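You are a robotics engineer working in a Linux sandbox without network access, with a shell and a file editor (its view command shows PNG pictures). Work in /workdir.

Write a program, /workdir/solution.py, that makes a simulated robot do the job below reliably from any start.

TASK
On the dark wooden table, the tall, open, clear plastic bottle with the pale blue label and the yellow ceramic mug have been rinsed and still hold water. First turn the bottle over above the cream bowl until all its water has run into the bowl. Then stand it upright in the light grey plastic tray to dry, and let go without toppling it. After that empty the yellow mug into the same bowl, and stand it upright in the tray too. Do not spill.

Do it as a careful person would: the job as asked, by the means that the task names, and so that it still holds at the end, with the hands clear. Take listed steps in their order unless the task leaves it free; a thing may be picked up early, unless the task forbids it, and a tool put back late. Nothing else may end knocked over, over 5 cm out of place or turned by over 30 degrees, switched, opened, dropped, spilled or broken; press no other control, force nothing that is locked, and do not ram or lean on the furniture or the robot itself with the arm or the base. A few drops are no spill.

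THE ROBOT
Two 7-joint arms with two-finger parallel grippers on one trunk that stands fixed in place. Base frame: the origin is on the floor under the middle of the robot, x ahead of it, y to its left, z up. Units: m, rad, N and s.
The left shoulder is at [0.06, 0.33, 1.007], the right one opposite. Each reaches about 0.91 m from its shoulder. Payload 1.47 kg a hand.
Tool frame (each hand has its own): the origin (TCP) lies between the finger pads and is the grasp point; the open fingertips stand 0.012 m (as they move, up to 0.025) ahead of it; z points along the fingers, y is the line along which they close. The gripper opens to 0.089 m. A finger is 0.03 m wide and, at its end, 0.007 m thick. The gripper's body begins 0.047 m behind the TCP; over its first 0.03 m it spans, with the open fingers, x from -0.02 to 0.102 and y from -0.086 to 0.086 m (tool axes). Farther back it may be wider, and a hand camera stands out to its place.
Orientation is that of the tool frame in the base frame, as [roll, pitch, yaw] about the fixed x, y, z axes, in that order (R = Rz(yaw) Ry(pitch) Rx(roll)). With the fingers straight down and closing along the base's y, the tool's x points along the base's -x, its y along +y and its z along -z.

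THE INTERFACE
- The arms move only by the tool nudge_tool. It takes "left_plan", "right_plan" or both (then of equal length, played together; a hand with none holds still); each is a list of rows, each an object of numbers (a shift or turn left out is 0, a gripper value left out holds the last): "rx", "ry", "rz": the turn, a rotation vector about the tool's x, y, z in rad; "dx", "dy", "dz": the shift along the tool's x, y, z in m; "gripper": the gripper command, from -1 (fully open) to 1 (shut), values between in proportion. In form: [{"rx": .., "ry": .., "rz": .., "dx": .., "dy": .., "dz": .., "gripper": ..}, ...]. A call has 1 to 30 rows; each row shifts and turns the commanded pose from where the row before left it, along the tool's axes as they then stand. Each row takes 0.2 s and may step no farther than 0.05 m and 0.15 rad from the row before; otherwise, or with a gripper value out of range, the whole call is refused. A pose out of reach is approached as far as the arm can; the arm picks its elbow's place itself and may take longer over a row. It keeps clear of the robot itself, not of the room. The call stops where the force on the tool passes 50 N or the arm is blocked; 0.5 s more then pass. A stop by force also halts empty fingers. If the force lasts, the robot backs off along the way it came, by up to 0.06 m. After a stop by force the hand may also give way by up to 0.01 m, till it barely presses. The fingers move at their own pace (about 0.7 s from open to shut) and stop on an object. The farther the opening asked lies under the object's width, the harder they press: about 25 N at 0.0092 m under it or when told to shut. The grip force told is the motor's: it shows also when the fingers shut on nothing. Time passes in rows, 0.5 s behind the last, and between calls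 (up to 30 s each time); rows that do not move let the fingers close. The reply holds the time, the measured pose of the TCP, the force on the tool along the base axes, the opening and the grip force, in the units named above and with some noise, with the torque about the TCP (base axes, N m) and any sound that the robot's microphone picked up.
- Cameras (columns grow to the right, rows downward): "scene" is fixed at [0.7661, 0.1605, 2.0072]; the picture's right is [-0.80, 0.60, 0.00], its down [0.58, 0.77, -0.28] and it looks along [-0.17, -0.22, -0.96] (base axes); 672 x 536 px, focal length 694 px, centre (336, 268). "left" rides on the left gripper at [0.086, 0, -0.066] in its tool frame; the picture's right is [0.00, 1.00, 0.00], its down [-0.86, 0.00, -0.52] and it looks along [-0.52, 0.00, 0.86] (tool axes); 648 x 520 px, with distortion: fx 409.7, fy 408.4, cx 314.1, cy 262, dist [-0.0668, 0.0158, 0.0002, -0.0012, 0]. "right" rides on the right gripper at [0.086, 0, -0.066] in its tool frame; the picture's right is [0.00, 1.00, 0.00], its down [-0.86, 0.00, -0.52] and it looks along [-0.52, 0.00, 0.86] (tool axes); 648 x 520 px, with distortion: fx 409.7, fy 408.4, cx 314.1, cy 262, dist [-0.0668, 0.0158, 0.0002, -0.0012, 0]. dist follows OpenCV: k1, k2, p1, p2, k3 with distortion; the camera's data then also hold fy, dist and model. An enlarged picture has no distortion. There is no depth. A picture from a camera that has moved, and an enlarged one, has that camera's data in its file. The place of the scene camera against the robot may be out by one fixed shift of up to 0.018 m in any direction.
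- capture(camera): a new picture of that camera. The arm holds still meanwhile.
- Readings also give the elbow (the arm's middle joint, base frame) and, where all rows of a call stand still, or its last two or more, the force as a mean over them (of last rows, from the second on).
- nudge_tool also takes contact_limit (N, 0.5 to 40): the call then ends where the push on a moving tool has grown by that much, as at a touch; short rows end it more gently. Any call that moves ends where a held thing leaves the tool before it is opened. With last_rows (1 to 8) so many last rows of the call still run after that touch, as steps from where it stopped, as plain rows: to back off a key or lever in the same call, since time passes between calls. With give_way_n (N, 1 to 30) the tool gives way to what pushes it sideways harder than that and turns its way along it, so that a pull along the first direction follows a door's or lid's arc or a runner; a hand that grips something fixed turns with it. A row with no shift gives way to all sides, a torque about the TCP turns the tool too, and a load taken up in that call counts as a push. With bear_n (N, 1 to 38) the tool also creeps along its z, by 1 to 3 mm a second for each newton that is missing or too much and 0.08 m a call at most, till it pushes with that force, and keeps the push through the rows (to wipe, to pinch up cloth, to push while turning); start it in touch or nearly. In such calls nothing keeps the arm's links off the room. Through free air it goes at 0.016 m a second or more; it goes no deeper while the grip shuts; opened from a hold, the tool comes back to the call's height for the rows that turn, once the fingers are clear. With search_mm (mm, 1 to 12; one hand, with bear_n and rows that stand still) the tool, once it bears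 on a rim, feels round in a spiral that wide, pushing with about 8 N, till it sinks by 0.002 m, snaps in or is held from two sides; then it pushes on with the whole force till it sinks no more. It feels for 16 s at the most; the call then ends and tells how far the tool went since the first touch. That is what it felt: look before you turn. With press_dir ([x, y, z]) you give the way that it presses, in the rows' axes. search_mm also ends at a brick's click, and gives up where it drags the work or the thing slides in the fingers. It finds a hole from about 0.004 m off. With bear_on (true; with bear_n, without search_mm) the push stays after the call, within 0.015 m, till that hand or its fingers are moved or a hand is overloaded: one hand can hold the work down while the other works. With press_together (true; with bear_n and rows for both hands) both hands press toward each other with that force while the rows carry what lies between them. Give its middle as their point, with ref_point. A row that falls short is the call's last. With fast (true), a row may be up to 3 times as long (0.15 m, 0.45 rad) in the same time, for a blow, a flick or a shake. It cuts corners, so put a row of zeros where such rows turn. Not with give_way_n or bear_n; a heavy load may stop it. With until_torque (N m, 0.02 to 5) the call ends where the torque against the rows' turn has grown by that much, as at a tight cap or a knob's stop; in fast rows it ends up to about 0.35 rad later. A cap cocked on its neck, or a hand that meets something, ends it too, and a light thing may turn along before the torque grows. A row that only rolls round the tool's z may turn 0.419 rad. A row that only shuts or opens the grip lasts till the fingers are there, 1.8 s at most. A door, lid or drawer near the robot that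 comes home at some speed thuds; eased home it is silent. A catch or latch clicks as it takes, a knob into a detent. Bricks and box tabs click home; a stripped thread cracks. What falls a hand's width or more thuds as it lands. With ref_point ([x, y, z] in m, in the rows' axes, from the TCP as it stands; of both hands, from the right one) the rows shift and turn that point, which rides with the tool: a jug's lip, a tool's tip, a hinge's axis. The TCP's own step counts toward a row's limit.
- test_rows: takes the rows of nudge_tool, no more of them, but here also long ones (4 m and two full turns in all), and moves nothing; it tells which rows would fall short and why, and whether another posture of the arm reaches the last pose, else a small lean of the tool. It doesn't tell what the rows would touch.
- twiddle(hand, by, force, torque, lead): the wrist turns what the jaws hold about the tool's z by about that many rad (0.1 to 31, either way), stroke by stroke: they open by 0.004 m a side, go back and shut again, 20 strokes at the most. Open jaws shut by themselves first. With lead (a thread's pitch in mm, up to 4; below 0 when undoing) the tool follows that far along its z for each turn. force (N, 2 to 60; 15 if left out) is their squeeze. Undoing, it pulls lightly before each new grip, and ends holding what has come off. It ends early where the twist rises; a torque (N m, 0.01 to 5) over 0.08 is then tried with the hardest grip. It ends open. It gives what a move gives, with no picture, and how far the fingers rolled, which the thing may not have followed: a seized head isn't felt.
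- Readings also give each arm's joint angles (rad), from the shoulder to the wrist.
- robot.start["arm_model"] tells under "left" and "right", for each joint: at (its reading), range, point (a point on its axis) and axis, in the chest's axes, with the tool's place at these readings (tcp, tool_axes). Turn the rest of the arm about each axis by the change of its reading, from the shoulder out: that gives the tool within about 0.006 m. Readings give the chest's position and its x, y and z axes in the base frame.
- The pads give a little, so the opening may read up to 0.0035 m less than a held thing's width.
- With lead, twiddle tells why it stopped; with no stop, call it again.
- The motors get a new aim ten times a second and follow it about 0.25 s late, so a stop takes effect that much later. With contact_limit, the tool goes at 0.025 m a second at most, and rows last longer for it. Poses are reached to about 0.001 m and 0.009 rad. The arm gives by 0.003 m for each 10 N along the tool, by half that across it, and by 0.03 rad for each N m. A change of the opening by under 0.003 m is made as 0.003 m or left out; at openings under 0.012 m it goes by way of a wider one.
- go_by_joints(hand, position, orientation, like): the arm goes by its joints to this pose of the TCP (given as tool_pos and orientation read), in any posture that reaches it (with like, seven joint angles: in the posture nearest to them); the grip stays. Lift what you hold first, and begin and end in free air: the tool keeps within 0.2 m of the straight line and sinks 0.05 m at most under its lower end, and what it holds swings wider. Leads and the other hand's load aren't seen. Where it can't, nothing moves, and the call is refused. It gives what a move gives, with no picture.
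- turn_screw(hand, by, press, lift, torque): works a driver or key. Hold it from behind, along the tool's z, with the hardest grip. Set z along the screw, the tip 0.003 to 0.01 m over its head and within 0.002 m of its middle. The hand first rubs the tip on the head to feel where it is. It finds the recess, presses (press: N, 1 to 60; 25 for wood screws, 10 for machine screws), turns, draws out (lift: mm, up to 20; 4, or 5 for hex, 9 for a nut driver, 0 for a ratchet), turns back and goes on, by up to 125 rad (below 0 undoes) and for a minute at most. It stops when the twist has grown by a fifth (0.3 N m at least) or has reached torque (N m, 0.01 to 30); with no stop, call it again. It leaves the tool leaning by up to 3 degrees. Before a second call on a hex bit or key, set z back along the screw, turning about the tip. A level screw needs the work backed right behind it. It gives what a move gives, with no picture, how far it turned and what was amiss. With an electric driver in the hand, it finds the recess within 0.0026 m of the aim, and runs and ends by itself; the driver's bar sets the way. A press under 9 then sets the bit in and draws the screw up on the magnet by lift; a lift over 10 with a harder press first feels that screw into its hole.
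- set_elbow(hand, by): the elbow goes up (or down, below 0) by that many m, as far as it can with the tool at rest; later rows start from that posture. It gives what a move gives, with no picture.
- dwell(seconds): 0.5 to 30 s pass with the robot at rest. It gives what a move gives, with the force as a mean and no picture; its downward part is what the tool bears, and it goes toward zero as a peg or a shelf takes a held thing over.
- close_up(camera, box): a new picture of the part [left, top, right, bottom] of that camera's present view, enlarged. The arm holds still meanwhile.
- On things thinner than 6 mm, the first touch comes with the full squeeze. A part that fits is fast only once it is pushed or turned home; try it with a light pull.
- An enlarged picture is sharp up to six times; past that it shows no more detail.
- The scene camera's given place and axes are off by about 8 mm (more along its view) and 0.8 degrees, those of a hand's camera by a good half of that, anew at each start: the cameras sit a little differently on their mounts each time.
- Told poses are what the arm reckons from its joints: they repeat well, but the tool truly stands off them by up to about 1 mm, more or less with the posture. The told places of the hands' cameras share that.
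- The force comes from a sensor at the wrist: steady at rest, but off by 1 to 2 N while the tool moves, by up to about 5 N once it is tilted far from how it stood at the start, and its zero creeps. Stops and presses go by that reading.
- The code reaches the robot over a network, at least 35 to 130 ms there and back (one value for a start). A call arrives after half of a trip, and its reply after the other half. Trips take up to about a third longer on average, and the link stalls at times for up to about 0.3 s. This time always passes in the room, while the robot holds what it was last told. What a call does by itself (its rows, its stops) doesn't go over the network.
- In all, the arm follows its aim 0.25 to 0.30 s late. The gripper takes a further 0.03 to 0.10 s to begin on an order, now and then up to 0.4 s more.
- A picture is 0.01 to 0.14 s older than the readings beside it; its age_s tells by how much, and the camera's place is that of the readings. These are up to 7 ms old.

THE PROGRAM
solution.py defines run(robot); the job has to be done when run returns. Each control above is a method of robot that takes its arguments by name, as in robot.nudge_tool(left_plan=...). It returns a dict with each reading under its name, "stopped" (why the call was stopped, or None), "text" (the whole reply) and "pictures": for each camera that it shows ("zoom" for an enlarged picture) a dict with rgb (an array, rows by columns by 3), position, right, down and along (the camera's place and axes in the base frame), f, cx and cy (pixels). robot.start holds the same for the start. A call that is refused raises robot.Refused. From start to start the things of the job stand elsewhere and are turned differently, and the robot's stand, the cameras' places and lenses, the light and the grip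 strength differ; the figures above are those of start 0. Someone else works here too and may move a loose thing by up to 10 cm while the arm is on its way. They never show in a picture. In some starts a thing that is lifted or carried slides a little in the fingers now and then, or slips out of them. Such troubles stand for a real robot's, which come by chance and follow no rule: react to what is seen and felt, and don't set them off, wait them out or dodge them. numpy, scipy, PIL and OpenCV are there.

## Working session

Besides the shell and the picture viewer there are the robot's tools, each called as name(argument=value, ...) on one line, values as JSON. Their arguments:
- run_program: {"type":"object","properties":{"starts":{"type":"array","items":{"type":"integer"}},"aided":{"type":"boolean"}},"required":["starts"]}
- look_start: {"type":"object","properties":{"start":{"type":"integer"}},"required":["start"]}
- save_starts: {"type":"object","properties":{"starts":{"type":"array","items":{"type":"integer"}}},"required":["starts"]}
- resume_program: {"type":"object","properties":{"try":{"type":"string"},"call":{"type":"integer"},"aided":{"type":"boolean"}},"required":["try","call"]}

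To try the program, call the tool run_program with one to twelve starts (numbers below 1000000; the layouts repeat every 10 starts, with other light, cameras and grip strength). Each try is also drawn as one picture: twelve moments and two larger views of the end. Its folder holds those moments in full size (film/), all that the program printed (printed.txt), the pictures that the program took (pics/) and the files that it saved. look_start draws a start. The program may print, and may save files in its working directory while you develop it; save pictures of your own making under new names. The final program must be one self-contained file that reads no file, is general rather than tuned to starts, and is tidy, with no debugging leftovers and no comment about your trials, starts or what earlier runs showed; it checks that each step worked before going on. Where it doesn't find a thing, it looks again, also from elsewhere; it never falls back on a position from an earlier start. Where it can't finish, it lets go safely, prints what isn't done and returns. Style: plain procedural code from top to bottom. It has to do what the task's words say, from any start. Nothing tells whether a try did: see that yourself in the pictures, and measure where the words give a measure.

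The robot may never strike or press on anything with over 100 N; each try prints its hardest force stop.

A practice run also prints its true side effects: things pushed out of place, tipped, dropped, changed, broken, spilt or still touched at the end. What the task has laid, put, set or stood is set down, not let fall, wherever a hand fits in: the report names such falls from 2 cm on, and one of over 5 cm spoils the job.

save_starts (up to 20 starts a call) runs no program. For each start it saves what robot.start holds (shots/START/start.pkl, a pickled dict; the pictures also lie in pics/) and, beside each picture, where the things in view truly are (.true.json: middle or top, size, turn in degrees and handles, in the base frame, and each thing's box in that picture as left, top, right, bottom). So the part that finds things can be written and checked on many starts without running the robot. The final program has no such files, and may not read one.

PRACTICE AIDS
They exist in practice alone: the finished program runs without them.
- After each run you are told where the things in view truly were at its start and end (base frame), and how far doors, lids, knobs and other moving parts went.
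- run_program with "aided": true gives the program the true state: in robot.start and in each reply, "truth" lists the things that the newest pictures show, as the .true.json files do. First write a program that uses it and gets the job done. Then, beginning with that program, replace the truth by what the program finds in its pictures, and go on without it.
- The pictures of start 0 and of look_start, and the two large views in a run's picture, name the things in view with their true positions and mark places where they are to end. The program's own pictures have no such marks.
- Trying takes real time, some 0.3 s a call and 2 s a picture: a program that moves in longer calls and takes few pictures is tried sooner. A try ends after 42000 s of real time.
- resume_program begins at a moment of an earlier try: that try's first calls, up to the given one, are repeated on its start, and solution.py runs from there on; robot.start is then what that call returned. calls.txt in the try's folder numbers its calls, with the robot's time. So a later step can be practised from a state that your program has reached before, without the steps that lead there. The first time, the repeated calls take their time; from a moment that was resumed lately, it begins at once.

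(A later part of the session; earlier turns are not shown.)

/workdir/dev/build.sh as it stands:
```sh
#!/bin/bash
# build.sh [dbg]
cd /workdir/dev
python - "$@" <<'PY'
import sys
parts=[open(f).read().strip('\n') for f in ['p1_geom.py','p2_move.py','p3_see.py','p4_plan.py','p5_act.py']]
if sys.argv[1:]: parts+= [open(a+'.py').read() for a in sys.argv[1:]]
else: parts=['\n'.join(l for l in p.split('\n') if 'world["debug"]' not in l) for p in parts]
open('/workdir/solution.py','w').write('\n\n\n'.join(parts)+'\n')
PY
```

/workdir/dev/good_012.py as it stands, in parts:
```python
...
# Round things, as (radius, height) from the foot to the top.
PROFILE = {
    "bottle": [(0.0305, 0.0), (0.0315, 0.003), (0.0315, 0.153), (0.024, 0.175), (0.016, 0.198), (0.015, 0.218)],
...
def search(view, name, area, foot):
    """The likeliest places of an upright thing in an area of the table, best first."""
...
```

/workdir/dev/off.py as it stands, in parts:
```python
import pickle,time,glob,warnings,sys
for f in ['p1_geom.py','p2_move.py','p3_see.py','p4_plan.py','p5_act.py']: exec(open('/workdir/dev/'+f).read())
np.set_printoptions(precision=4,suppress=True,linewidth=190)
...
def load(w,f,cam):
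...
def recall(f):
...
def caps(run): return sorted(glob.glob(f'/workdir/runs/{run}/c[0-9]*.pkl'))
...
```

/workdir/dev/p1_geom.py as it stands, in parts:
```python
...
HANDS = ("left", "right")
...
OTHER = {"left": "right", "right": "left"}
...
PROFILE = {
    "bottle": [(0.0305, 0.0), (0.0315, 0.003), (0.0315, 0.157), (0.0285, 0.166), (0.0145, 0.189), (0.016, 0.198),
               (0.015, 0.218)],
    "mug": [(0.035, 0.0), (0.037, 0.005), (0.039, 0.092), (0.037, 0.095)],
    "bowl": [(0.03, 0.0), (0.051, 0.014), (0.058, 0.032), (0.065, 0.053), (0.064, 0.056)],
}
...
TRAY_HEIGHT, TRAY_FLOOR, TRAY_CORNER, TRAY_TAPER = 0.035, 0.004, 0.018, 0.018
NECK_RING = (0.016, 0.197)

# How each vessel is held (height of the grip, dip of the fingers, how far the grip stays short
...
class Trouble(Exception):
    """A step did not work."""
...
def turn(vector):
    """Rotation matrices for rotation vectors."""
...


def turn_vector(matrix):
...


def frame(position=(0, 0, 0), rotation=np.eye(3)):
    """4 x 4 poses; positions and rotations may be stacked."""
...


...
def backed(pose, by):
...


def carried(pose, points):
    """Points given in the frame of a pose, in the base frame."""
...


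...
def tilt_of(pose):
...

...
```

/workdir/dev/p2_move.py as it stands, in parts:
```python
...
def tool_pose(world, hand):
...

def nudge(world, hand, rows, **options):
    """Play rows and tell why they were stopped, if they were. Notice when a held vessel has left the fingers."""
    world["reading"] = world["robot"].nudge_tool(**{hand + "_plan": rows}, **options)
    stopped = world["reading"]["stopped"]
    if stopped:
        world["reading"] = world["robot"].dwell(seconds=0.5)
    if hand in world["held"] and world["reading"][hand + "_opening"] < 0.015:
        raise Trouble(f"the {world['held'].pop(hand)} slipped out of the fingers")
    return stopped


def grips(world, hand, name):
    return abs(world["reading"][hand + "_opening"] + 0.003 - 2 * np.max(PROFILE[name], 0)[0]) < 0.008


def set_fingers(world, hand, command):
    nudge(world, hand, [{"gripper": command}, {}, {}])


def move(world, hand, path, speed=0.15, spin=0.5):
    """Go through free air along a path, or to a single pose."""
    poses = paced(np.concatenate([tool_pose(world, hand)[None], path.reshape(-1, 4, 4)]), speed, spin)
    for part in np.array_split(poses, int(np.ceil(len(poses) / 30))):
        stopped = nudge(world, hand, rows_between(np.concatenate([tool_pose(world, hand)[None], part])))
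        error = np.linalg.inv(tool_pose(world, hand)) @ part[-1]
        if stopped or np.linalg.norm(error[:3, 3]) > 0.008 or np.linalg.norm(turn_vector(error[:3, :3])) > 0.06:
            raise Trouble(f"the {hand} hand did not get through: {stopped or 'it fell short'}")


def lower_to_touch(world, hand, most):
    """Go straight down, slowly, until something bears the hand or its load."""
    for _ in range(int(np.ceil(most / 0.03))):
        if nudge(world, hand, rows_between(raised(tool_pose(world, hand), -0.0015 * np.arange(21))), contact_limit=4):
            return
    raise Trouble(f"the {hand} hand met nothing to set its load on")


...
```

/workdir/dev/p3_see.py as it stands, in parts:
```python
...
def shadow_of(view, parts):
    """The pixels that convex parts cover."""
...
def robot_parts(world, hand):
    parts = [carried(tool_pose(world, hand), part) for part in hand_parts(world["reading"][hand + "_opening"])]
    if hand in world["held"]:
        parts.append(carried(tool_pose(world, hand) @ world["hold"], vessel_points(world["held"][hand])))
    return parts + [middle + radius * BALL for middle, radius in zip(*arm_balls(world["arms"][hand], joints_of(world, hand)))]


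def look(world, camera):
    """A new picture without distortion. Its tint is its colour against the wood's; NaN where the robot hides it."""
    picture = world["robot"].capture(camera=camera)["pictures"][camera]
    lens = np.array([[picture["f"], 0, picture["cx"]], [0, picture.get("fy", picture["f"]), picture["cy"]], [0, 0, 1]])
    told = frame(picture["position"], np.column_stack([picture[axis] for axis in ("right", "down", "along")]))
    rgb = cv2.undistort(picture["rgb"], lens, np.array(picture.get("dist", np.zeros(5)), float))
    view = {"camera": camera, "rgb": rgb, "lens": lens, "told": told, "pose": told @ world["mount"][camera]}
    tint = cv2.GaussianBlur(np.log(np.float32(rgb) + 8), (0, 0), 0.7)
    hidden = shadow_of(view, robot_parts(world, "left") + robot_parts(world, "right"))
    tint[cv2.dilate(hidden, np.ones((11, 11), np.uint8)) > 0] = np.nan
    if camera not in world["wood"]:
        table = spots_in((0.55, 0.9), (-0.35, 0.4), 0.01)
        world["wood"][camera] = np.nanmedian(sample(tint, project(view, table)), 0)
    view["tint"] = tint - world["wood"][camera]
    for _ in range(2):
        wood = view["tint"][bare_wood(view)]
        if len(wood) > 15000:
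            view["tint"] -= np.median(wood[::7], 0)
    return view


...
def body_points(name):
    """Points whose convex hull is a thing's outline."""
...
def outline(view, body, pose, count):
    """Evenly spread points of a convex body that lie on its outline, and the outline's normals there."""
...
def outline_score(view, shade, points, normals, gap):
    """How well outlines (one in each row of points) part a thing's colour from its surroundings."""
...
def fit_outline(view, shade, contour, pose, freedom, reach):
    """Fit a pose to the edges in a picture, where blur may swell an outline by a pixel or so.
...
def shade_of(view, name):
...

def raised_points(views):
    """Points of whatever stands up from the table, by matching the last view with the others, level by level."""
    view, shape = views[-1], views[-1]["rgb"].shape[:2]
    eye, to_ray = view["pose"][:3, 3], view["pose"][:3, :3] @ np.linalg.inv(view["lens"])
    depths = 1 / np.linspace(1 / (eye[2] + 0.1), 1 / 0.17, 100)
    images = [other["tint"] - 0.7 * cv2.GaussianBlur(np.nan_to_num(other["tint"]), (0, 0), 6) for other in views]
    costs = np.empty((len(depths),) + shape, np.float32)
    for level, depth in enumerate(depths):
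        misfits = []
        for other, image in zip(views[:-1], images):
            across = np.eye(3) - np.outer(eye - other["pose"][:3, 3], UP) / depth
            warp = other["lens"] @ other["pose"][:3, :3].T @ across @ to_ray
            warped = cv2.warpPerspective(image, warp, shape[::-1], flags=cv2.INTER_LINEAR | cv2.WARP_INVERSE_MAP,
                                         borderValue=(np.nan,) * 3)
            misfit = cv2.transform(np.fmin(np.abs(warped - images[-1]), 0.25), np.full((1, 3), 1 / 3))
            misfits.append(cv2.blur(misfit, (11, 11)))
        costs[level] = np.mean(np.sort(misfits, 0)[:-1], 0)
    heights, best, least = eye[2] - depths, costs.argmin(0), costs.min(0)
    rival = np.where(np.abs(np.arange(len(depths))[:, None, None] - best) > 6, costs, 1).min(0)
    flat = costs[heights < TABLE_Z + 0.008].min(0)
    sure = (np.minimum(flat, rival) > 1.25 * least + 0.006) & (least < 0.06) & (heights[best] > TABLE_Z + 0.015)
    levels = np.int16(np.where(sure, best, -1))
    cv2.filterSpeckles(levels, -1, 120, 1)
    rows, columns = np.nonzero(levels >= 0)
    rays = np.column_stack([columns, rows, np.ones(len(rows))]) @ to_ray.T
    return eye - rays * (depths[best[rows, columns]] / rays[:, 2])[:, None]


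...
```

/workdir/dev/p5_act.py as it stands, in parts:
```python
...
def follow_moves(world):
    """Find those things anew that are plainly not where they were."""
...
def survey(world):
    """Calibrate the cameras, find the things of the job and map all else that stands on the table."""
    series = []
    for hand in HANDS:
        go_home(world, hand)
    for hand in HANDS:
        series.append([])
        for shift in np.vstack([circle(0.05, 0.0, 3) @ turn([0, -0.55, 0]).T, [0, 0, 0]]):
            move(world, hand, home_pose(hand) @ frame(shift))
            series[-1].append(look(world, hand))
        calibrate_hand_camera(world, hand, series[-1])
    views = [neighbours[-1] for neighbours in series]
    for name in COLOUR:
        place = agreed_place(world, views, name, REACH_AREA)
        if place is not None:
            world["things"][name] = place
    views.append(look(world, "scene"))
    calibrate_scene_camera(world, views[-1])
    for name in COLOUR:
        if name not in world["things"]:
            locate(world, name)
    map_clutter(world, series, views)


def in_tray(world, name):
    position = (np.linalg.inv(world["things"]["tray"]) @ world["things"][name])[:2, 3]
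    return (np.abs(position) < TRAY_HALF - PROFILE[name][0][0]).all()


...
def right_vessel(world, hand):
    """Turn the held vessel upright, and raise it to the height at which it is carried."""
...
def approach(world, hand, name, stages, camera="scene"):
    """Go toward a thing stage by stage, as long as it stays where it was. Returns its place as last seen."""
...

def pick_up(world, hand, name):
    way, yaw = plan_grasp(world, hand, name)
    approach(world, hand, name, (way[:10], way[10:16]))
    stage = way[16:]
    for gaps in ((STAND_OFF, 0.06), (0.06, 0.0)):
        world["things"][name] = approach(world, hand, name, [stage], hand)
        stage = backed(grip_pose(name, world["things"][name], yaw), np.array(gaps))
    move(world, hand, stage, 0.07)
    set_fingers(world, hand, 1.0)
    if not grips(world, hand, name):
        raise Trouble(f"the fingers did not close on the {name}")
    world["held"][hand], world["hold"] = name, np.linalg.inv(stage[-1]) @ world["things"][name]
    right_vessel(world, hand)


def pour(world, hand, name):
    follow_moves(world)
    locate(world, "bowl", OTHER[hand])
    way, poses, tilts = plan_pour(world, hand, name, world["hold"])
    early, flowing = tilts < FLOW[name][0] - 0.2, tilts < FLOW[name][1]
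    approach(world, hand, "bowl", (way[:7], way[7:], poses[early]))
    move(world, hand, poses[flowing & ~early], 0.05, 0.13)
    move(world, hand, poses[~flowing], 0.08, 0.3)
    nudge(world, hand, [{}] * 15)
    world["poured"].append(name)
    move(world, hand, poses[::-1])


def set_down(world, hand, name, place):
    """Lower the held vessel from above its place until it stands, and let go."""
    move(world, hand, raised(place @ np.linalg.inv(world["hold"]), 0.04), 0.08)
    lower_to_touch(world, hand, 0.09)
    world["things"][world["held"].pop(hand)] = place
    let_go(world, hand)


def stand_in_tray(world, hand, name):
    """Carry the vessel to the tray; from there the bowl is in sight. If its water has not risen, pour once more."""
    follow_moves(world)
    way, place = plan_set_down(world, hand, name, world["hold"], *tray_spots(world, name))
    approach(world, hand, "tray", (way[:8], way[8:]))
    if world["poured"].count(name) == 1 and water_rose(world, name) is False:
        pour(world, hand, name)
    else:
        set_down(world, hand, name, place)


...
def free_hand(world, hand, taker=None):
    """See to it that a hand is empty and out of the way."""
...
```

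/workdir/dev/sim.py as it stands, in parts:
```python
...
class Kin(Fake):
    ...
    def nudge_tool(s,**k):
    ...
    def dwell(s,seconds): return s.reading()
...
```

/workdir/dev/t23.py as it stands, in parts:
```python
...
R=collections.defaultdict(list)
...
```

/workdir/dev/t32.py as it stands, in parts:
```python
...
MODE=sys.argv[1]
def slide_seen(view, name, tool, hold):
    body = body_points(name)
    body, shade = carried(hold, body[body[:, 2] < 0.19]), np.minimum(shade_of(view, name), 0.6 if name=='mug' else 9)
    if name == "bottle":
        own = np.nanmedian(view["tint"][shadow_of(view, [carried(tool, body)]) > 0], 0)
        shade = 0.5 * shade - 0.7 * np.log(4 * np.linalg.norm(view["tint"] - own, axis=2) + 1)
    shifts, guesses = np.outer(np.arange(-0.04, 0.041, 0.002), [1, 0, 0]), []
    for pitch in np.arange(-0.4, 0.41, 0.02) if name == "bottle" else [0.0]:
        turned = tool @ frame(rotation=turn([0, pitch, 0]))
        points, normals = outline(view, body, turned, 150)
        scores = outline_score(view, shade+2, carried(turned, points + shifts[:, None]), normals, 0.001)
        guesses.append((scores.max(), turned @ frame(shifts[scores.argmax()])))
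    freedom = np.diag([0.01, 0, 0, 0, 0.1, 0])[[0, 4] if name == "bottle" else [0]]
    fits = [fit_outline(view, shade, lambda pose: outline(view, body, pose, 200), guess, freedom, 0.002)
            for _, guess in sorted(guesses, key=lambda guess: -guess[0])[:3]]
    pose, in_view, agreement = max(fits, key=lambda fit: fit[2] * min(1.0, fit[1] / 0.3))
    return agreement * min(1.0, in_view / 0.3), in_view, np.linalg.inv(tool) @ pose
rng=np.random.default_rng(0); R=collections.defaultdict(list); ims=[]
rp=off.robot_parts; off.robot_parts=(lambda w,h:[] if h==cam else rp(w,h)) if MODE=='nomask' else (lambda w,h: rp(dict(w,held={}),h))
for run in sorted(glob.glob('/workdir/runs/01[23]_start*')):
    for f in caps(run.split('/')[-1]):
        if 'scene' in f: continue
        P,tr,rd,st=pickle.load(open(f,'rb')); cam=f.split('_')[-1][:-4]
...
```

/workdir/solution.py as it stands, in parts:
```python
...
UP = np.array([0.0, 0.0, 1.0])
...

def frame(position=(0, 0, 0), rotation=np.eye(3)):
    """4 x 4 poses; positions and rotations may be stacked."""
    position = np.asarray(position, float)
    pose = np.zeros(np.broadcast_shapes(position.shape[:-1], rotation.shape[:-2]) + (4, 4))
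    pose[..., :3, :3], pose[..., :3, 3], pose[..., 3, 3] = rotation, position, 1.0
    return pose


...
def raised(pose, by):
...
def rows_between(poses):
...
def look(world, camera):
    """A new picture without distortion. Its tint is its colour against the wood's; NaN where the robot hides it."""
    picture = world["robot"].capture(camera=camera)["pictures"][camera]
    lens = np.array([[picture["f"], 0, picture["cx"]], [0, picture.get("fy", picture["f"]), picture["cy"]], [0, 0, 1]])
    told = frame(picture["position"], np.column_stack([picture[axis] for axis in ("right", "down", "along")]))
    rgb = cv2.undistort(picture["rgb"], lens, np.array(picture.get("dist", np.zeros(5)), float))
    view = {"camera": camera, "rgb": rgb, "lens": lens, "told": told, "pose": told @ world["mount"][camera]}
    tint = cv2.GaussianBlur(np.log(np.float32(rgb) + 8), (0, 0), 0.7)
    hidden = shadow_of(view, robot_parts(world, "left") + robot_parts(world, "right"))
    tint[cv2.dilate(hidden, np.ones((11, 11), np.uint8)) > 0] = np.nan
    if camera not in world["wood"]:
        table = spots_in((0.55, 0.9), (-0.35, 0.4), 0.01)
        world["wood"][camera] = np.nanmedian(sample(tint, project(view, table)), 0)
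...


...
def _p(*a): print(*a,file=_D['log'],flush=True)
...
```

```bash
cd /workdir/dev && cp p2_move.py old_p2_b.py && cp p3_see.py old_p3_b.py && cp p5_act.py old_p5_b.py && python - <<'EOF'
def sub(f,a,b):
    s=open(f).read(); assert s.count(a)==1,(f,a,s.count(a)); open(f,'w').write(s.replace(a,b))

sub('p1_geom.py','NECK_RING = (0.016, 0.197)\n','NECK_RING, NECK_HEIGHT = (0.016, 0.197), 0.185\n')

sub('p2_move.py','''def nudge(world, hand, rows, **options):
    """Play rows and tell why they were stopped, if they were. Notice when a held vessel has left the fingers."""
    world["reading"] = world["robot"].nudge_tool(**{hand + "_plan": rows}, **options)
    stopped = world["reading"]["stopped"]
    if stopped:
        world["reading"] = world["robot"].dwell(seconds=0.5)
    if hand in world["held"] and world["reading"][hand + "_opening"] < 0.015:
        raise Trouble(f"the {world['held'].pop(hand)} slipped out of the fingers")
    return stopped


def grips(world, hand, name):
    return abs(world["reading"][hand + "_opening"] + 0.003 - 2 * np.max(PROFILE[name], 0)[0]) < 0.008
''','''def grips(world, hand, name):
    """Whether the fingers stand as far apart as the vessel's body is wide."""
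    return abs(world["reading"][hand + "_opening"] + 0.003 - 2 * np.max(PROFILE[name], 0)[0]) < 0.008


def feel_hold(world, hand):
    """Notice by the opening when the held vessel has left the fingers, or the bottle hangs by its neck."""
    name, sag = world["held"][hand], NECK_HEIGHT - np.linalg.inv(world["hold"])[2, 3]
    if world["reading"][hand + "_opening"] < 0.015:
        raise Trouble(f"the {world['held'].pop(hand)} slipped out of the fingers")
    if name == "bottle" and not grips(world, hand, name) and sag > 0.03:
        world["hold"] = backed(world["hold"], sag)
        raise Trouble("the bottle slid down to its neck")


def nudge(world, hand, rows, **options):
    """Play rows and tell why they were stopped, if they were."""
    world["reading"] = world["robot"].nudge_tool(**{hand + "_plan": rows}, **options)
    stopped = world["reading"]["stopped"]
    if stopped:
        world["reading"] = world["robot"].dwell(seconds=0.5)
    if hand in world["held"]:
        feel_hold(world, hand)
    return stopped
''')

sub('p3_see.py','''def look(world, camera):
    """A new picture without distortion. Its tint is its colour against the wood's; NaN where the robot hides it."""''',
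'''def look(world, camera, masked=HANDS):
    """A new picture without distortion. Its tint is its colour against the wood's; NaN where a masked arm shows."""''')
sub('p3_see.py','''robot_parts(world, "left") + robot_parts(world, "right"))''','''[part for hand in masked for part in robot_parts(world, hand)])''')
sub('p3_see.py','''def raised_points(views):''','''def slide_seen(view, name, tool, hold):
    """How a vessel has slid (and the bottle tipped) between the fingers, by that hand's camera; None if unsure."""
    body, shade = body_points(name), shade_of(view, name)
    body = carried(hold, body[body[:, 2] < NECK_RING[1]])
    if name == "bottle":
        own = np.nanmedian(view["tint"][shadow_of(view, [carried(tool, body)]) > 0], 0)
        shade = 2 + 0.5 * shade - 0.7 * np.log(4 * np.linalg.norm(view["tint"] - own, axis=2) + 1)
        pitches, freedom = np.arange(-0.4, 0.41, 0.02), np.diag([0.01, 0, 0, 0, 0.1, 0])[[0, 4]]
    else:
        shade, pitches, freedom = np.minimum(shade, 0.6), [0.0], 0.01 * np.eye(6)[:1]
    shifts, guesses = np.outer(np.arange(-0.04, 0.041, 0.002), [1, 0, 0]), []
    for tipped in tool @ frame(rotation=turn(np.outer(pitches, [0, 1, 0]))):
        points, normals = outline(view, body, tipped, 150)
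        scores = outline_score(view, shade, carried(tipped, points + shifts[:, None]), normals, 0.001)
        guesses.append((scores.max(), tipped @ frame(shifts[scores.argmax()])))
    fits = [fit_outline(view, shade, lambda pose: outline(view, body, pose, 200), guess, freedom, 0.002)
            for _, guess in sorted(guesses, key=lambda entry: -entry[0])[:3]]
    pose, in_view, agreement = max(fits, key=lambda fit: fit[1] * fit[2])
    return np.linalg.inv(tool) @ pose if in_view > 0.3 and agreement > 0.5 else None


def raised_points(views):''')

sub('p5_act.py','''def in_tray(world, name):''','''def check_hold(world, hand):
    """Look whether the held vessel still sits in the fingers as it is thought to."""
    name = world["held"][hand]
    slide = slide_seen(look(world, hand, masked=[OTHER[hand]]), name, tool_pose(world, hand), world["hold"])
    if slide is not None and (abs(slide[0, 3]) > 0.009 or tilt_of(slide) > 0.16):
        world["hold"] = slide @ world["hold"]
        raise Trouble(f"the {name} slid in the fingers")


def in_tray(world, name):''')
sub('p5_act.py','''def pour(world, hand, name):
    follow_moves(world)
''','''def pour(world, hand, name):
    """Carry the vessel to the bowl, tip it slowly, let it drain and right it."""
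    check_hold(world, hand)
    follow_moves(world)
''')
sub('p5_act.py','''    approach(world, hand, "bowl", (way[:7], way[7:], poses[early]))
''','''    approach(world, hand, "bowl", (way[:7], way[7:]))
    check_hold(world, hand)
    approach(world, hand, "bowl", [poses[early]])
''')
sub('p5_act.py','''    lower_to_touch(world, hand, 0.09)
''','''    lower_to_touch(world, hand, 0.09)
    early = (tool_pose(world, hand) @ world["hold"])[2, 3] - place[2, 3]
    if early > 0.012:
        world["hold"] = backed(world["hold"], early)
        raise Trouble(f"the {name} touched sooner than it should")
''')
sub('p5_act.py','''    approach(world, hand, "tray", (way[:8], way[8:]))
''','''    approach(world, hand, "tray", (way[:8], way[8:]))
    check_hold(world, hand)
''')
sub('p5_act.py','''            if hand in world["held"]:
                right_vessel(world, hand)
            else:''','''            if hand in world["held"] and grips(world, hand, name):
                right_vessel(world, hand)
            else:''')
sub('p5_act.py','''        for hand in HANDS:
            try:
                free_hand(world, hand)
            except (Trouble, robot.Refused) as trouble:
                print(f"The {hand} hand could not be freed, since {trouble}.")''','''        for hand in HANDS * 2:
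            try:
                free_hand(world, hand)
            except (Trouble, robot.Refused) as trouble:
                print(f"While freeing the {hand} hand: {trouble}.")''')
sub('p5_act.py','''def pick_up(world, hand, name):
''','''def pick_up(world, hand, name):
    """Take the vessel from the side, aiming anew by the hand's camera on the last stretch, and lift it."""
''')
EOF
cat > t33.py <<'EOF'
import off
from off import *
import collections
rng=np.random.default_rng(0); R=collections.defaultdict(list)
for run in sorted(glob.glob('/workdir/runs/01[2-9]_start*')):
    for f in caps(run.split('/')[-1]):
        if 'scene' in f: continue
        P,tr,rd,st=pickle.load(open(f,'rb')); cam=f.split('_')[-1][:-4]
        if cam not in st['held']: continue
        n=st['held'][cam]; w,v=recall(f); tool=tool_pose(w,cam); v=look(w,cam,[OTHER[cam]])
        for mode in (0,1):
            belief=frame([mode*rng.uniform(-.025,.025),0,0])@frame(rotation=turn([0,mode*rng.uniform(-.3,.3)*(n=='bottle'),0]))@w['hold']
            S=slide_seen(v,n,tool,belief)
            if S is None: R[n,mode,'none'].append((0,0)); continue
            D=S@belief@np.linalg.inv(w['hold']); R[n,mode,'ok'].append((D[0,3]*1000,np.degrees(turn_vector(D[:3,:3])[1])))
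np.set_printoptions(precision=1)
for n in sorted(R):
    a=np.array(R[n]); print(n,len(a),*[f'{k}{np.percentile(a[:,i],[0,2,10,50,90,98,100])}' for i,k in enumerate(['dx','pitch'])])
EOF
python t33.py; python t23.py
```

```text
('bottle', 0, 'none') 1 dx[0. 0. 0. 0. 0. 0. 0.] pitch[0. 0. 0. 0. 0. 0. 0.]
('bottle', 0, 'ok') 91 dx[-10.2  -7.2  -4.5  -2.1  -0.5   0.1   3.6] pitch[-7.7 -6.2 -5.  -1.6  1.4  3.9  7.1]
('bottle', 1, 'none') 4 dx[0. 0. 0. 0. 0. 0. 0.] pitch[0. 0. 0. 0. 0. 0. 0.]
('bottle', 1, 'ok') 88 dx[-6.9 -6.4 -3.9 -1.9 -0.5 -0.   0.1] pitch[-6.4 -5.9 -4.8 -1.9  1.6  4.4  7. ]
('mug', 0, 'none') 1 dx[0. 0. 0. 0. 0. 0. 0.] pitch[0. 0. 0. 0. 0. 0. 0.]
('mug', 0, 'ok') 64 dx[0.8 1.  1.9 2.9 5.1 5.7 5.9] pitch[-0. -0. -0.  0.  0.  0.  0.]
('mug', 1, 'ok') 65 dx[0.8 1.  1.9 2.9 5.1 5.7 5.9] pitch[-0. -0. -0.  0.  0.  0.  0.]
('bottle', 'far') 20 sure [0.49 0.58 0.63 0.79] err [ 5.1  9.2 12.5]
('bottle', 'near') 24 sure [0.64 0.75 0.8  0.81] err [2.7 4.2 5.1]
('bottle', 'scene') 36 sure [0.68 1.   1.   1.  ] err [3.4 6.1 7. ]
('bottle*', 'far') 21 sure [0.31 0.55 0.67 0.77] err [4.7 7.3 8.3]
('bottle*', 'scene') 64 sure [0.8  0.84 0.95 1.  ] err [ 4.6  9.4 10.6]
('bowl', 'far') 69 sure [0.64 0.85 0.97 1.  ] err [ 4.2  8.8 11. ]
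('bowl', 'near') 10 sure [0.79 0.88 0.91 0.93] err [2.6 3.6 4.2]
('bowl', 'scene') 126 sure [1. 1. 1. 1.] err [3.4 5.7 5.8]
('mug', 'far') 38 sure [0.77 0.81 0.83 0.85] err [4.1 6.7 6.8]
('mug', 'near') 18 sure [0.86 0.91 0.93 0.94] err [1.3 2.9 3.5]
('mug', 'scene') 89 sure [0.7  0.78 0.83 0.87] err [2.9 4.9 5.6]
('tray', 'far') 58 sure [0.81 0.99 1.   1.  ] err [3.5 6.2 9.3]
('tray', 'scene') 128 sure [1. 1. 1. 1.] err [3.4 4.6 4.7]
```

```bash
cd /workdir/dev && sed -i 's/abs(slide\[0, 3\]) > 0.009/abs(slide[0, 3]) > 0.01/' p5_act.py && grep -A2 '^    "bottle": \[' good_012.py && python - <<'EOF'
import re
s=open('/workdir/dev/good_012.py').read()
m=re.search(r'PROFILE = \{.*?\n\}',s,re.S); open('/workdir/dev/oldprof.py','w').write('import off\n'+m.group(0).replace('PROFILE = ','off.PROFILE.update(')+')\n')
EOF
python t23.py oldprof.py | grep bottle
```

```text
    "bottle": [(0.0305, 0.0), (0.0315, 0.003), (0.0315, 0.153), (0.024, 0.175), (0.016, 0.198), (0.015, 0.218)],
    "mug": [(0.035, 0.0), (0.037, 0.005), (0.039, 0.092), (0.037, 0.095)],
    "bowl": [(0.03, 0.0), (0.051, 0.014), (0.058, 0.032), (0.065, 0.053), (0.064, 0.056)],
('bottle', 'far') 20 sure [0.5  0.62 0.68 0.82] err [ 5.3  9.7 13.1]
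('bottle', 'near') 26 sure [0.64 0.8  0.83 0.85] err [2.8 4.3 5.2]
('bottle', 'scene') 36 sure [0.72 1.   1.   1.  ] err [3.3 5.7 7.3]
('bottle*', 'far') 21 sure [0.32 0.6  0.67 0.7 ] err [6.1 8.3 8.4]
('bottle*', 'scene') 63 sure [0.75 0.79 0.96 1.  ] err [ 4.6  8.2 11. ]
```

```bash
cd /workdir/dev && cat sim.py | head -70
```

```text
exec(open('/workdir/dev/off.py').read())
class Kin(Fake):
    def __init__(s,w): s.w=w; s.q={h:np.array(START[h+'_joint angles']) for h in HANDS}; s.op={h:0.0888 for h in HANDS}; s.low=9; s.maxv=0
    def reading(s):
        r={'stopped':None}
        for h in HANDS:
            T=forward(s.w['arms'][h],s.q[h])[0]; r[h+'_tool_pos']=T[:3,3]; r[h+'_orientation']=Rotation.from_matrix(T[:3,:3]).as_euler('xyz'); r[h+'_joint angles']=s.q[h]; r[h+'_opening']=s.op[h]
        return r
    def nudge_tool(s,**k):
        for h in HANDS:
            if h+'_plan' in k:
                T=forward(s.w['arms'][h],s.q[h])[0]; P=[]
                for r in k[h+'_plan']:
                    T=T@frame([r.get(x,0) for x in('dx','dy','dz')],turn([r.get(x,0) for x in('rx','ry','rz')])); P.append(T); s.low=min(s.low,T[2,3])
                tr=rehearse(s.w['arms'][h],s.q[h],np.array(P)[None])[0][0]; s.maxv=max(s.maxv,np.abs(np.diff(np.vstack([s.q[h],tr]),axis=0)).max()*5); s.q[h]=tr[-1]
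                for r in k[h+'_plan']:
                    if 'gripper' in r: s.op[h]=0.0888 if r['gripper']<0 else {'bottle':0.059,'mug':0.075}[s.name]
        r=s.reading(); r['stopped']='touch' if 'contact_limit' in k else None
        return r
    def dwell(s,seconds): return s.reading()
    def set_elbow(s,hand,by):
        arm=s.w['arms'][hand]; q=s.q[hand]; T=forward(arm,q)[0]; z=lambda q:forward(arm,q)[1][3,2]; goal=z(q)+by
        for k in range(60):
            _,p,a=forward(arm,q); n=np.linalg.svd(np.hstack([np.cross(a,T[:3,3]-p),a]).T)[2][-1]
            c=[rehearse(arm,q+sg*0.05*n,T[None,None])[0][0,-1] for sg in(1,-1)]; b=min(c,key=lambda c:abs(z(c)-goal))
            if abs(z(b)-goal)>=abs(z(q)-goal): break
            q=b
        s.q[hand]=q; return s.reading()
def layout(i):
    tr=__import__('json').load(open(glob.glob(f'/workdir/shots/{i}/pics/*scene.true.json')[0])) if 0 else None
    _,things,_=pickle.load(open(f'/workdir/view/map{i}.pkl','rb'))
    sh=things['mug'][:3,3]-[0.57,-0.1695,0.95]; X,Y=MAP_SPOTS[...,0]-sh[0],MAP_SPOTS[...,1]-sh[1]; H=np.zeros(MAP_SHAPE,np.float32)
    rag=np.column_stack(cells(np.array([(.66,.117),(.757,-.077),(.927,-.002),(.857,.164)])+sh[:2]))[:,::-1].astype('i4'); cv2.fillConvexPoly(H,rag.copy(),0.04)
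    for (x,y,r,h) in [(.647,.494,.072,.29),(.901,0,.05,.23),(.97,-.11,.05,.26),(1.12,.22,.17,.3)]: H[np.hypot(X-x,Y-y)<r]=h
    w=new_world(); w['things']=things; w['clutter']=H; w['robot']=Kin(w); w['reading']=w['robot'].reading()
    return w
```

```bash
cd /workdir/dev && ls ../shots | tr '\n' ' ' && python - <<'EOF'
import pickle
for i in (0,1,2,3,4,10,11):
    try: s=pickle.load(open(f'/workdir/shots/{i}/start.pkl','rb')); print(i,s['left_tool_pos'],s['right_tool_pos'],s['pictures']['scene']['position'])
    except Exception as e: print(i,e)
EOF
cat > fault.py <<'EOF'
# ---- fault injection for development
import os
_F=dict(mode=None,seen={},blind=0)
def _once(key):
    _F['seen'][key]=_F['seen'].get(key,0)+1
    return _F['seen'][key]==1
def _before(name,fn):
    f=globals()[name]
    def g(*a,**k):
        r=fn(*a,**k)
        return f(*a,**k) if r is None else r[0]
    globals()[name]=g
def _false(w,name,dx,dy,yaw=0.0,blind=0):
    w['things'][name]=frame([dx,dy,0])@w['things'][name]@frame(rotation=turn(UP*yaw)); _F['blind']=blind
    _p(f'  !! FAULT belief of {name} off by',dx,dy,yaw,'blind',blind)
def _regrip(w,hand,name,rise):
    r=w['robot']; T=tool_pose(w,hand); key=hand+'_plan'
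    r.nudge_tool(**{key:[{'gripper':-1.0},{},{}]})
    r.nudge_tool(**{key:rows_between(raised(T,np.linspace(0,rise,9)))})
    w['reading']=r.nudge_tool(**{key:[{'gripper':1.0},{},{},{}]})
    _p(f'  !! FAULT {name} regripped higher by',rise)
def _g(w,hand,name,test=True):
    if test and _F['mode']=='move' and _once('g'+name):
        _false(w,name,*dict(bottle=(-0.07,0.05),mug=(0.0,-0.045,0.4,2))[name])
    if test and _F['mode']=='late' and _once('g'+name):
        _false(w,name,*dict(bottle=(0.0,0.05,0,3),mug=(-0.09,0.0,0,4))[name])
_before('plan_grasp',_g)
def _pp(w,hand,name,hold):
    if _F['mode']=='move' and _once('p'+name): _false(w,'bowl',*dict(bottle=(-0.08,0.04),mug=(-0.03,-0.06,0,1))[name])
    if _F['mode']=='late' and _once('p'+name): _false(w,'bowl',*dict(bottle=(-0.05,0.03,0,2),mug=(0.04,-0.06,0,2))[name])
_before('plan_pour',_pp)
def _ts(w,name):
    if _F['mode']=='move' and name=='bottle' and _once('t'+name): _false(w,'tray',-0.06,-0.06,0.3)
    if _F['mode']=='late' and name=='bottle' and _once('t'+name): _false(w,'tray',0.0,-0.07,0.0,1)
    if _F['mode']=='slide' and name=='bottle' and _once('t'+name):
        w['hold']=frame(rotation=turn([0,0.25,0]))@w['hold']; _p('  !! FAULT pitch belief')
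_before('tray_spots',_ts)
def _si(w,name,first='scene'):
    if _F['blind']>0:
        _F['blind']-=1; return [(w['things'][name],[])]
_before('sight',_si)
def _rv(w,hand):
    name=w['held'][hand]
    if _F['mode']=='slide' and _once('r'+name): _regrip(w,hand,name,dict(bottle=0.022,mug=0.017)[name])
    if _F['mode']=='slip' and _once('r'+name): _regrip(w,hand,name,dict(bottle=0.08,mug=0.075)[name])
_before('right_vessel',_rv)
def _lt(w,hand,most):
    if _F['mode']=='slip' and w['held'][hand]=='mug' and _once('l'): _p('  !! FAULT false touch'); return [None]
_before('lower_to_touch',_lt)
_run2=run
def run(robot):
    _p('cwd',os.getcwd())
    key=tuple(np.round(robot.start['pictures']['scene']['position'],3))
    _F['mode']=MODES.get(key); _p('  !! MODE',_F['mode'])
    _run2(robot)
EOF
cat > mkfault.py <<'EOF'
import sys,pickle,numpy as np
M={}
for a in sys.argv[1:]:
    i,m=a.split(':'); s=pickle.load(open(f'/workdir/shots/{i}/start.pkl','rb')); M[tuple(float(x) for x in np.round(s['pictures']['scene']['position'],3))]=m
open('modes.py','w').write('MODES='+repr(M)+'\n')
EOF
python mkfault.py 1:move 2:slide 4:slip 6:late && cat modes.py && ./build.sh dbg modes fault && python -c "import ast;ast.parse(open('/workdir/solution.py').read())"
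```

```text
0 1 10 11 12 13 14 15 16 17 18 19 2 3 4 5 6 7 8 9 0 [0.3498, 0.1768, 1.2559] [0.3586, -0.1576, 1.2562] [0.7661 0.1605 2.0072]
1 [0.3398, 0.1952, 1.2564] [0.3579, -0.1581, 1.2561] [0.6755 0.1887 1.9898]
2 [0.2355, 0.5656, 1.2818] [0.3079, -0.0883, 1.2813] [0.7271 0.417  2.0114]
3 [0.3028, 0.1046, 1.2565] [0.3027, -0.1077, 1.2556] [0.6927 0.2965 1.9983]
4 [0.2516, 0.5527, 1.3183] [0.3071, -0.0912, 1.2564] [0.8513 0.2524 2.0526]
10 [0.3478, 0.18, 1.2559] [0.366, -0.1376, 1.2563] [ 0.6963 -0.1511  2.0275]
11 [0.3425, 0.1894, 1.2561] [0.3079, -0.0887, 1.2561] [0.6626 0.1857 1.9924]
MODES={(0.676, 0.189, 1.99): 'move', (0.727, 0.417, 2.011): 'slide', (0.851, 0.252, 2.053): 'slip', (0.748, 0.212, 2.085): 'late'}
```

run_program(starts=[1,2,4,6], aided=true)

```text
start 1: the program ran to its end; ended at 275 s after 219 calls; force stops 0; side effects: none; picture: runs/014_start1/film.png
truly, at the start (base frame, m): rubbing alcohol bottle middle [0.715, 0.22, 1.059], turned 161.0 degrees; prep bowl middle [0.719, -0.155, 0.978], turned 46.0 degrees; takeout tray middle [0.524, 0.172, 0.967], turned -91.0 degrees; yellow mug middle [0.57, -0.189, 0.998], turned -90.0 degrees
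truly, at the end (base frame, m): rubbing alcohol bottle middle [0.526, 0.22, 1.063], turned -151.0 degrees; prep bowl middle [0.719, -0.155, 0.978], turned 46.0 degrees; takeout tray middle [0.524, 0.172, 0.967], turned -91.0 degrees; yellow mug middle [0.532, 0.122, 1.002], turned -26.0 degrees; iron heat dial middle [0.65, 0.496, 1.063], turned to 0.0 degrees (shut 0.0, open 270.0); steam iron middle [0.647, 0.494, 1.092], turned 22.0 degrees
truly, parts that move: iron heat dial turns from 0 (shut) to 270 (open) degrees: 0 at the start, 0 to 0 on the way, 0 at the end; spray starch bottle trigger turns from 0 (shut) to 20 (open) degrees: -0 at the start, -0 to -0 on the way, -0 at the end
Trying again: the bottle has been moved
Trying again: the bowl has been moved
Trying again: the tray has been moved
Trying again: the mug has been moved
Trying again: the mug slipped out of the fingers
Trying again: the bowl has been moved
Done: the bottle and the mug are emptied into the bowl and stand in the tray.

start 2: the program ran to its end; ended at 230 s after 179 calls; force stops 0; side effects: none; picture: runs/014_start2/film.png
truly, at the start (base frame, m): rubbing alcohol bottle middle [0.716, 0.295, 1.059], turned -173.0 degrees; prep bowl middle [0.662, -0.064, 0.978], turned -59.0 degrees; takeout tray middle [0.52, 0.22, 0.967], turned -90.0 degrees; yellow mug middle [0.52, -0.139, 0.998], turned -90.0 degrees; iron heat dial middle [0.6, 0.546, 1.063], turned to 0.0 degrees (shut 0.0, open 270.0); steam iron middle [0.597, 0.545, 1.092], turned 22.0 degrees
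truly, at the end (base frame, m): rubbing alcohol bottle middle [0.546, 0.274, 1.063], turned -165.0 degrees; prep bowl middle [0.662, -0.064, 0.978], turned -59.0 degrees; takeout tray middle [0.52, 0.22, 0.967], turned -90.0 degrees; yellow mug middle [0.533, 0.165, 1.002], turned -30.0 degrees; iron heat dial middle [0.6, 0.546, 1.063], turned to 0.0 degrees (shut 0.0, open 270.0); steam iron middle [0.597, 0.545, 1.092], turned 22.0 degrees
truly, parts that move: iron heat dial turns from 0 (shut) to 270 (open) degrees: 0 at the start, 0 to 0 on the way, 0 at the end; spray starch bottle trigger turns from 0 (shut) to 20 (open) degrees: -0 at the start, -0 to -0 on the way, -0 at the end
Trying again: the bottle slid in the fingers
Trying again: the bottle slid in the fingers
Trying again: the mug touched sooner than it should
Done: the bottle and the mug are emptied into the bowl and stand in the tray.

start 4: the program ran to its end; ended at 183 s after 148 calls; force stops 0; side effects: none; picture: runs/014_start4/film.png
truly, at the start (base frame, m): rubbing alcohol bottle middle [0.78, 0.226, 1.059], turned -109.0 degrees; prep bowl middle [0.729, -0.146, 0.978], turned -148.0 degrees; takeout tray middle [0.536, 0.222, 0.967], turned 100.0 degrees; yellow mug middle [0.57, -0.189, 0.998], turned -90.0 degrees
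truly, at the end (base frame, m): rubbing alcohol bottle middle [0.545, 0.274, 1.063], turned -71.0 degrees; prep bowl middle [0.729, -0.146, 0.978], turned -148.0 degrees; takeout tray middle [0.536, 0.222, 0.967], turned 100.0 degrees; yellow mug middle [0.57, -0.189, 0.998], turned -90.0 degrees; iron heat dial middle [0.65, 0.496, 1.063], turned to 0.0 degrees (shut 0.0, open 270.0); steam iron middle [0.647, 0.494, 1.092], turned 22.0 degrees
truly, parts that move: iron heat dial turns from 0 (shut) to 270 (open) degrees: 0 at the start, 0 to 0 on the way, 0 at the end; spray starch bottle trigger turns from 0 (shut) to 20 (open) degrees: -0 at the start, -0 to -0 on the way, -0 at the end
Trying again: the bottle slid down to its neck
Trying again: the bottle touched sooner than it should
Not done: emptying the mug and standing in the tray, since the mug could not be emptied.

start 6: the program ran to its end; ended at 282 s after 215 calls; force stops 0; side effects: none; picture: runs/014_start6/film.png
truly, at the start (base frame, m): rubbing alcohol bottle middle [0.775, 0.289, 1.059], turned 36.0 degrees; prep bowl middle [0.729, -0.111, 0.978], turned -64.0 degrees; takeout tray middle [0.529, 0.258, 0.967], turned 14.0 degrees; yellow mug middle [0.57, -0.139, 0.998], turned -90.0 degrees
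truly, at the end (base frame, m): rubbing alcohol bottle middle [0.573, 0.271, 1.063], turned 50.0 degrees; prep bowl middle [0.729, -0.111, 0.978], turned -64.0 degrees; takeout tray middle [0.529, 0.258, 0.967], turned 14.0 degrees; yellow mug middle [0.503, 0.243, 1.002], turned -23.0 degrees; iron heat dial middle [0.65, 0.546, 1.063], turned to 0.0 degrees (shut 0.0, open 270.0)
truly, parts that move: iron heat dial turns from 0 (shut) to 270 (open) degrees: 0 at the start, 0 to 0 on the way, 0 at the end; spray starch bottle trigger turns from 0 (shut) to 20 (open) degrees: -0 at the start, -0 to -0 on the way, -0 at the end
Trying again: the bottle has been moved
Trying again: the bowl has been moved
Trying again: the tray has been moved
Trying again: the fingers did not close on the mug
Trying again: the bowl has been moved
Done: the bottle and the mug are emptied into the bowl and stand in the tray.
```

```bash
cd /workdir/dev && python summ.py ../runs/014_start1 ../runs/014_start4 | cut -c1-170 | uniq | head -90; grep -n -B14 -A12 "slipped" ../runs/014_start1/log.txt | sed -E 's/q\[[^]]*\]//' | cut -c1-250 | head -60
```

```text
===== ../runs/014_start1
Trying again: the bottle has been moved
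Trying again: the bowl has been moved
Trying again: the tray has been moved
Trying again: the mug has been moved
Trying again: the mug slipped out of the fingers
Trying again: the bowl has been moved
Done: the bottle and the mug are emptied into the bowl and stand in the tray.
  !! MODE move
  !! FAULT belief of bottle off by -0.07 0.05 0.0 blind 0
  !! approach ['left', 'bottle'] the bottle has been moved
  !! pick_up ['left', 'bottle'] the bottle has been moved
  !! FAULT belief of bowl off by -0.08 0.04 0.0 blind 0
  !! approach ['left', 'bowl'] the bowl has been moved
  !! pour ['left', 'bottle'] the bowl has been moved
  !! FAULT belief of tray off by -0.06 -0.06 0.3 blind 0
  !! approach ['left', 'tray'] the tray has been moved
  !! stand_in_tray ['left', 'bottle'] the tray has been moved
  ~~ water bottle True {'bottle': (0.015000000000000008)}
  !! FAULT belief of mug off by 0.0 -0.045 0.4 blind 2
  !! approach ['right', 'mug', 'right'] the mug has been moved
  !! pick_up ['right', 'mug'] the mug has been moved
141 t179 r  op 0.0036 2.9 stopp inhand [-73.49   -6.424  29.946] tilt 0 vs 0
  !! move ['right'] the mug slipped out of the fingers
  !! pick_up ['right', 'mug'] the mug slipped out of the fingers
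  !! FAULT belief of bowl off by -0.03 -0.06 0 blind 1
  !! approach ['right', 'bowl'] the bowl has been moved
  !! pour ['right', 'mug'] the bowl has been moved
  ~~ water mug True {'bottle': (0.015000000000000008), 'mug': (0.026000000000000016)}
  ~~ water mug True {'bottle': (0.015000000000000008), 'mug': (0.027000000000000017)}
===== ../runs/014_start4
Trying again: the bottle slid down to its neck
Trying again: the bottle touched sooner than it should
Not done: emptying the mug and standing in the tray, since the mug could not be emptied.
  !! MODE slip
 38 t58 l   op 0.0884 0.1   inh inhand [-80.225  -1.012   6.829] tilt 0 vs 0
 39 t59 l   op 0.0428 26.6   in inhand [-88.333  -1.154   6.915] tilt 1 vs 1
  !! FAULT bottle regripped higher by 0.08
 41 t61 l   op 0.026 28.0   inh inhand [-104.64    -0.046    9.008] tilt 0 vs 1
  !! move ['left'] the bottle slid down to its neck
  !! pick_up ['left', 'bottle'] the bottle slid down to its neck
 43 t63 l   op 0.026 27.5   inh inhand [-19.657  -0.088   0.437] tilt 0 vs 0
  !! set_down ['left', 'bottle'] the bottle touched sooner than it should
  !! put_aside ['left', 'bottle'] the bottle touched sooner than it should
  ~~ water bottle True {'bottle': (0.014000000000000007)}
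  !! plan_grasp ['right', 'mug'] the right arm has no clear way
  !! pick_up ['right', 'mug'] the right arm has no clear way
  !! plan_grasp ['left', 'mug'] the left arm has no clear way
  !! pick_up ['left', 'mug'] the left arm has no clear way
  !! plan_grasp ['right', 'mug'] the right arm has no clear way
  !! pick_up ['right', 'mug'] the right arm has no clear way
  !! plan_grasp ['left', 'mug'] the left arm has no clear way
  !! pick_up ['left', 'mug'] the left arm has no clear way
  !! plan_grasp ['right', 'mug'] the right arm has no clear way
  !! pick_up ['right', 'mug'] the right arm has no clear way
  !! plan_grasp ['left', 'mug'] the left arm has no clear way
  !! pick_up ['left', 'mug'] the left arm has no clear way
  !! plan_grasp ['right', 'mug'] the right arm has no clear way
  !! pick_up ['right', 'mug'] the right arm has no clear way
  !! plan_grasp ['left', 'mug'] the left arm has no clear way
  !! pick_up ['left', 'mug'] the left arm has no clear way
  !! plan_grasp ['right', 'mug'] the right arm has no clear way
  !! pick_up ['right', 'mug'] the right arm has no clear way
  !! plan_grasp ['left', 'mug'] the left arm has no clear way
  !! pick_up ['left', 'mug'] the left arm has no clear way
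  !! plan_grasp ['right', 'mug'] the right arm has no clear way
  !! pick_up ['right', 'mug'] the right arm has no clear way
  !! plan_grasp ['left', 'mug'] the left arm has no clear way
  !! pick_up ['left', 'mug'] the left arm has no clear way
159-  == mug [ 0.566 -0.17   0.95 ] yaw -86 err [-4.196 -0.162] call 128 0.1s
160-  ## grasp ['right', 'mug'] n10 tot 0.8 room 0.030 arm 0.108 spare 0.83 step 0.15 {}  0.5s
161-      q 9:[ 0.8 -0.1  0.2  1.7 -1.2  1.6  1.6] 19:[ 0.8 -0.   0.2  2.2 -1.3  1.4  2.2] 27:[ 0.6 -0.1  0.1  2.1 -1.4  1.3  1.9]
162-130 t167 r 14 [ 0.487 -0.109  1.311]  F[-1.5, 2.8, 3.7] op 0.0888 0.1  
163-     sight mug scene ['0.85 [ 0.569 -0.165]']
164-132 t169 r 8 [ 0.487 -0.109  1.152]  F[-1.6, 2.7, 4.0] op 0.0888 0.1  
165-     sight mug scene ['0.84 [ 0.568 -0.165]']
166-134 t172 r 6 [ 0.487 -0.11   1.047]  F[-2.0, 2.9, 4.1] op 0.0888 0.0  
167-     sight mug right ['0.93 [ 0.567 -0.168]']
168-136 t173 r 4 [ 0.518 -0.131  1.034]  F[-1.8, 2.9, 3.8] op 0.0888 0.0  
169-     sight mug right ['0.93 [ 0.567 -0.169]']
170-138 t175 r 7 [ 0.564 -0.166  1.018]  F[-1.8, 2.7, 3.8] op 0.0888 0.1  
171-139 t177 r 3 [ 0.564 -0.166  1.018]  F[-2.1, 2.1, 4.7] op 0.0772 28.4  
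172-141 t179 r 10 [ 0.564 -0.166  1.097]  F[-1.3, 3.0, 3.8] op 0.0036 2.9 stopped in row 7 (right hand): the held thing left the tool; the commanded pose is now the measured one  inhand [-73.49   -6.424  29.946] tilt 0 vs 0
173:  !! move ['right'] the mug slipped out of the fingers
174:  !! pick_up ['right', 'mug'] the mug slipped out of the fingers
175-143 t182 r 3 [ 0.564 -0.166  1.097]  F[-1.6, 2.9, 3.7] op 0.0888 0.0  
176-145 t185 r 10 [ 0.488 -0.108  1.126]  F[-1.9, 2.6, 3.9] op 0.0888 0.1  
177-146 t187 r 9 [ 0.488 -0.109  1.31 ]  F[-1.8, 2.9, 3.6] op 0.0888 0.0  
178-  ## home ['right'] n3 tot 0.5 room 0.030 arm 0.148 spare 0.90 step 0.06 {}  0.3s
179-      q 23:[ 1.2 -1.1 -0.4  2.1 -0.7  1.1  0.3]
180-148 t191 r 12 [ 0.42  -0.289  1.36 ]  F[-0.2, 0.6, 0.1] op 0.0888 0.2  
181-     sight mug scene ['0.86 [ 0.574 -0.164]']
182-  == mug [ 0.567 -0.169  0.95 ] yaw -89 err [-7.432 -1.128] call 151 0.1s
183-  ## grasp ['right', 'mug'] n7 tot 0.9 room 0.030 arm 0.108 spare 0.83 step 0.18 {}  0.5s
184-      q 9:[ 0.7  0.1  0.3  1.5 -1.3  1.8  1.6] 19:[ 0.7  0.1  0.3  2.  -1.2  1.6  2.2] 27:[ 0.6  0.   0.2  2.  -1.3  1.4  1.9]
185-153 t196 r 15 [ 0.496 -0.099  1.311]  F[-1.8, 2.7, 4.6] op 0.0888 0.0  
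186-     sight mug scene ['0.87 [ 0.574 -0.164]']
```

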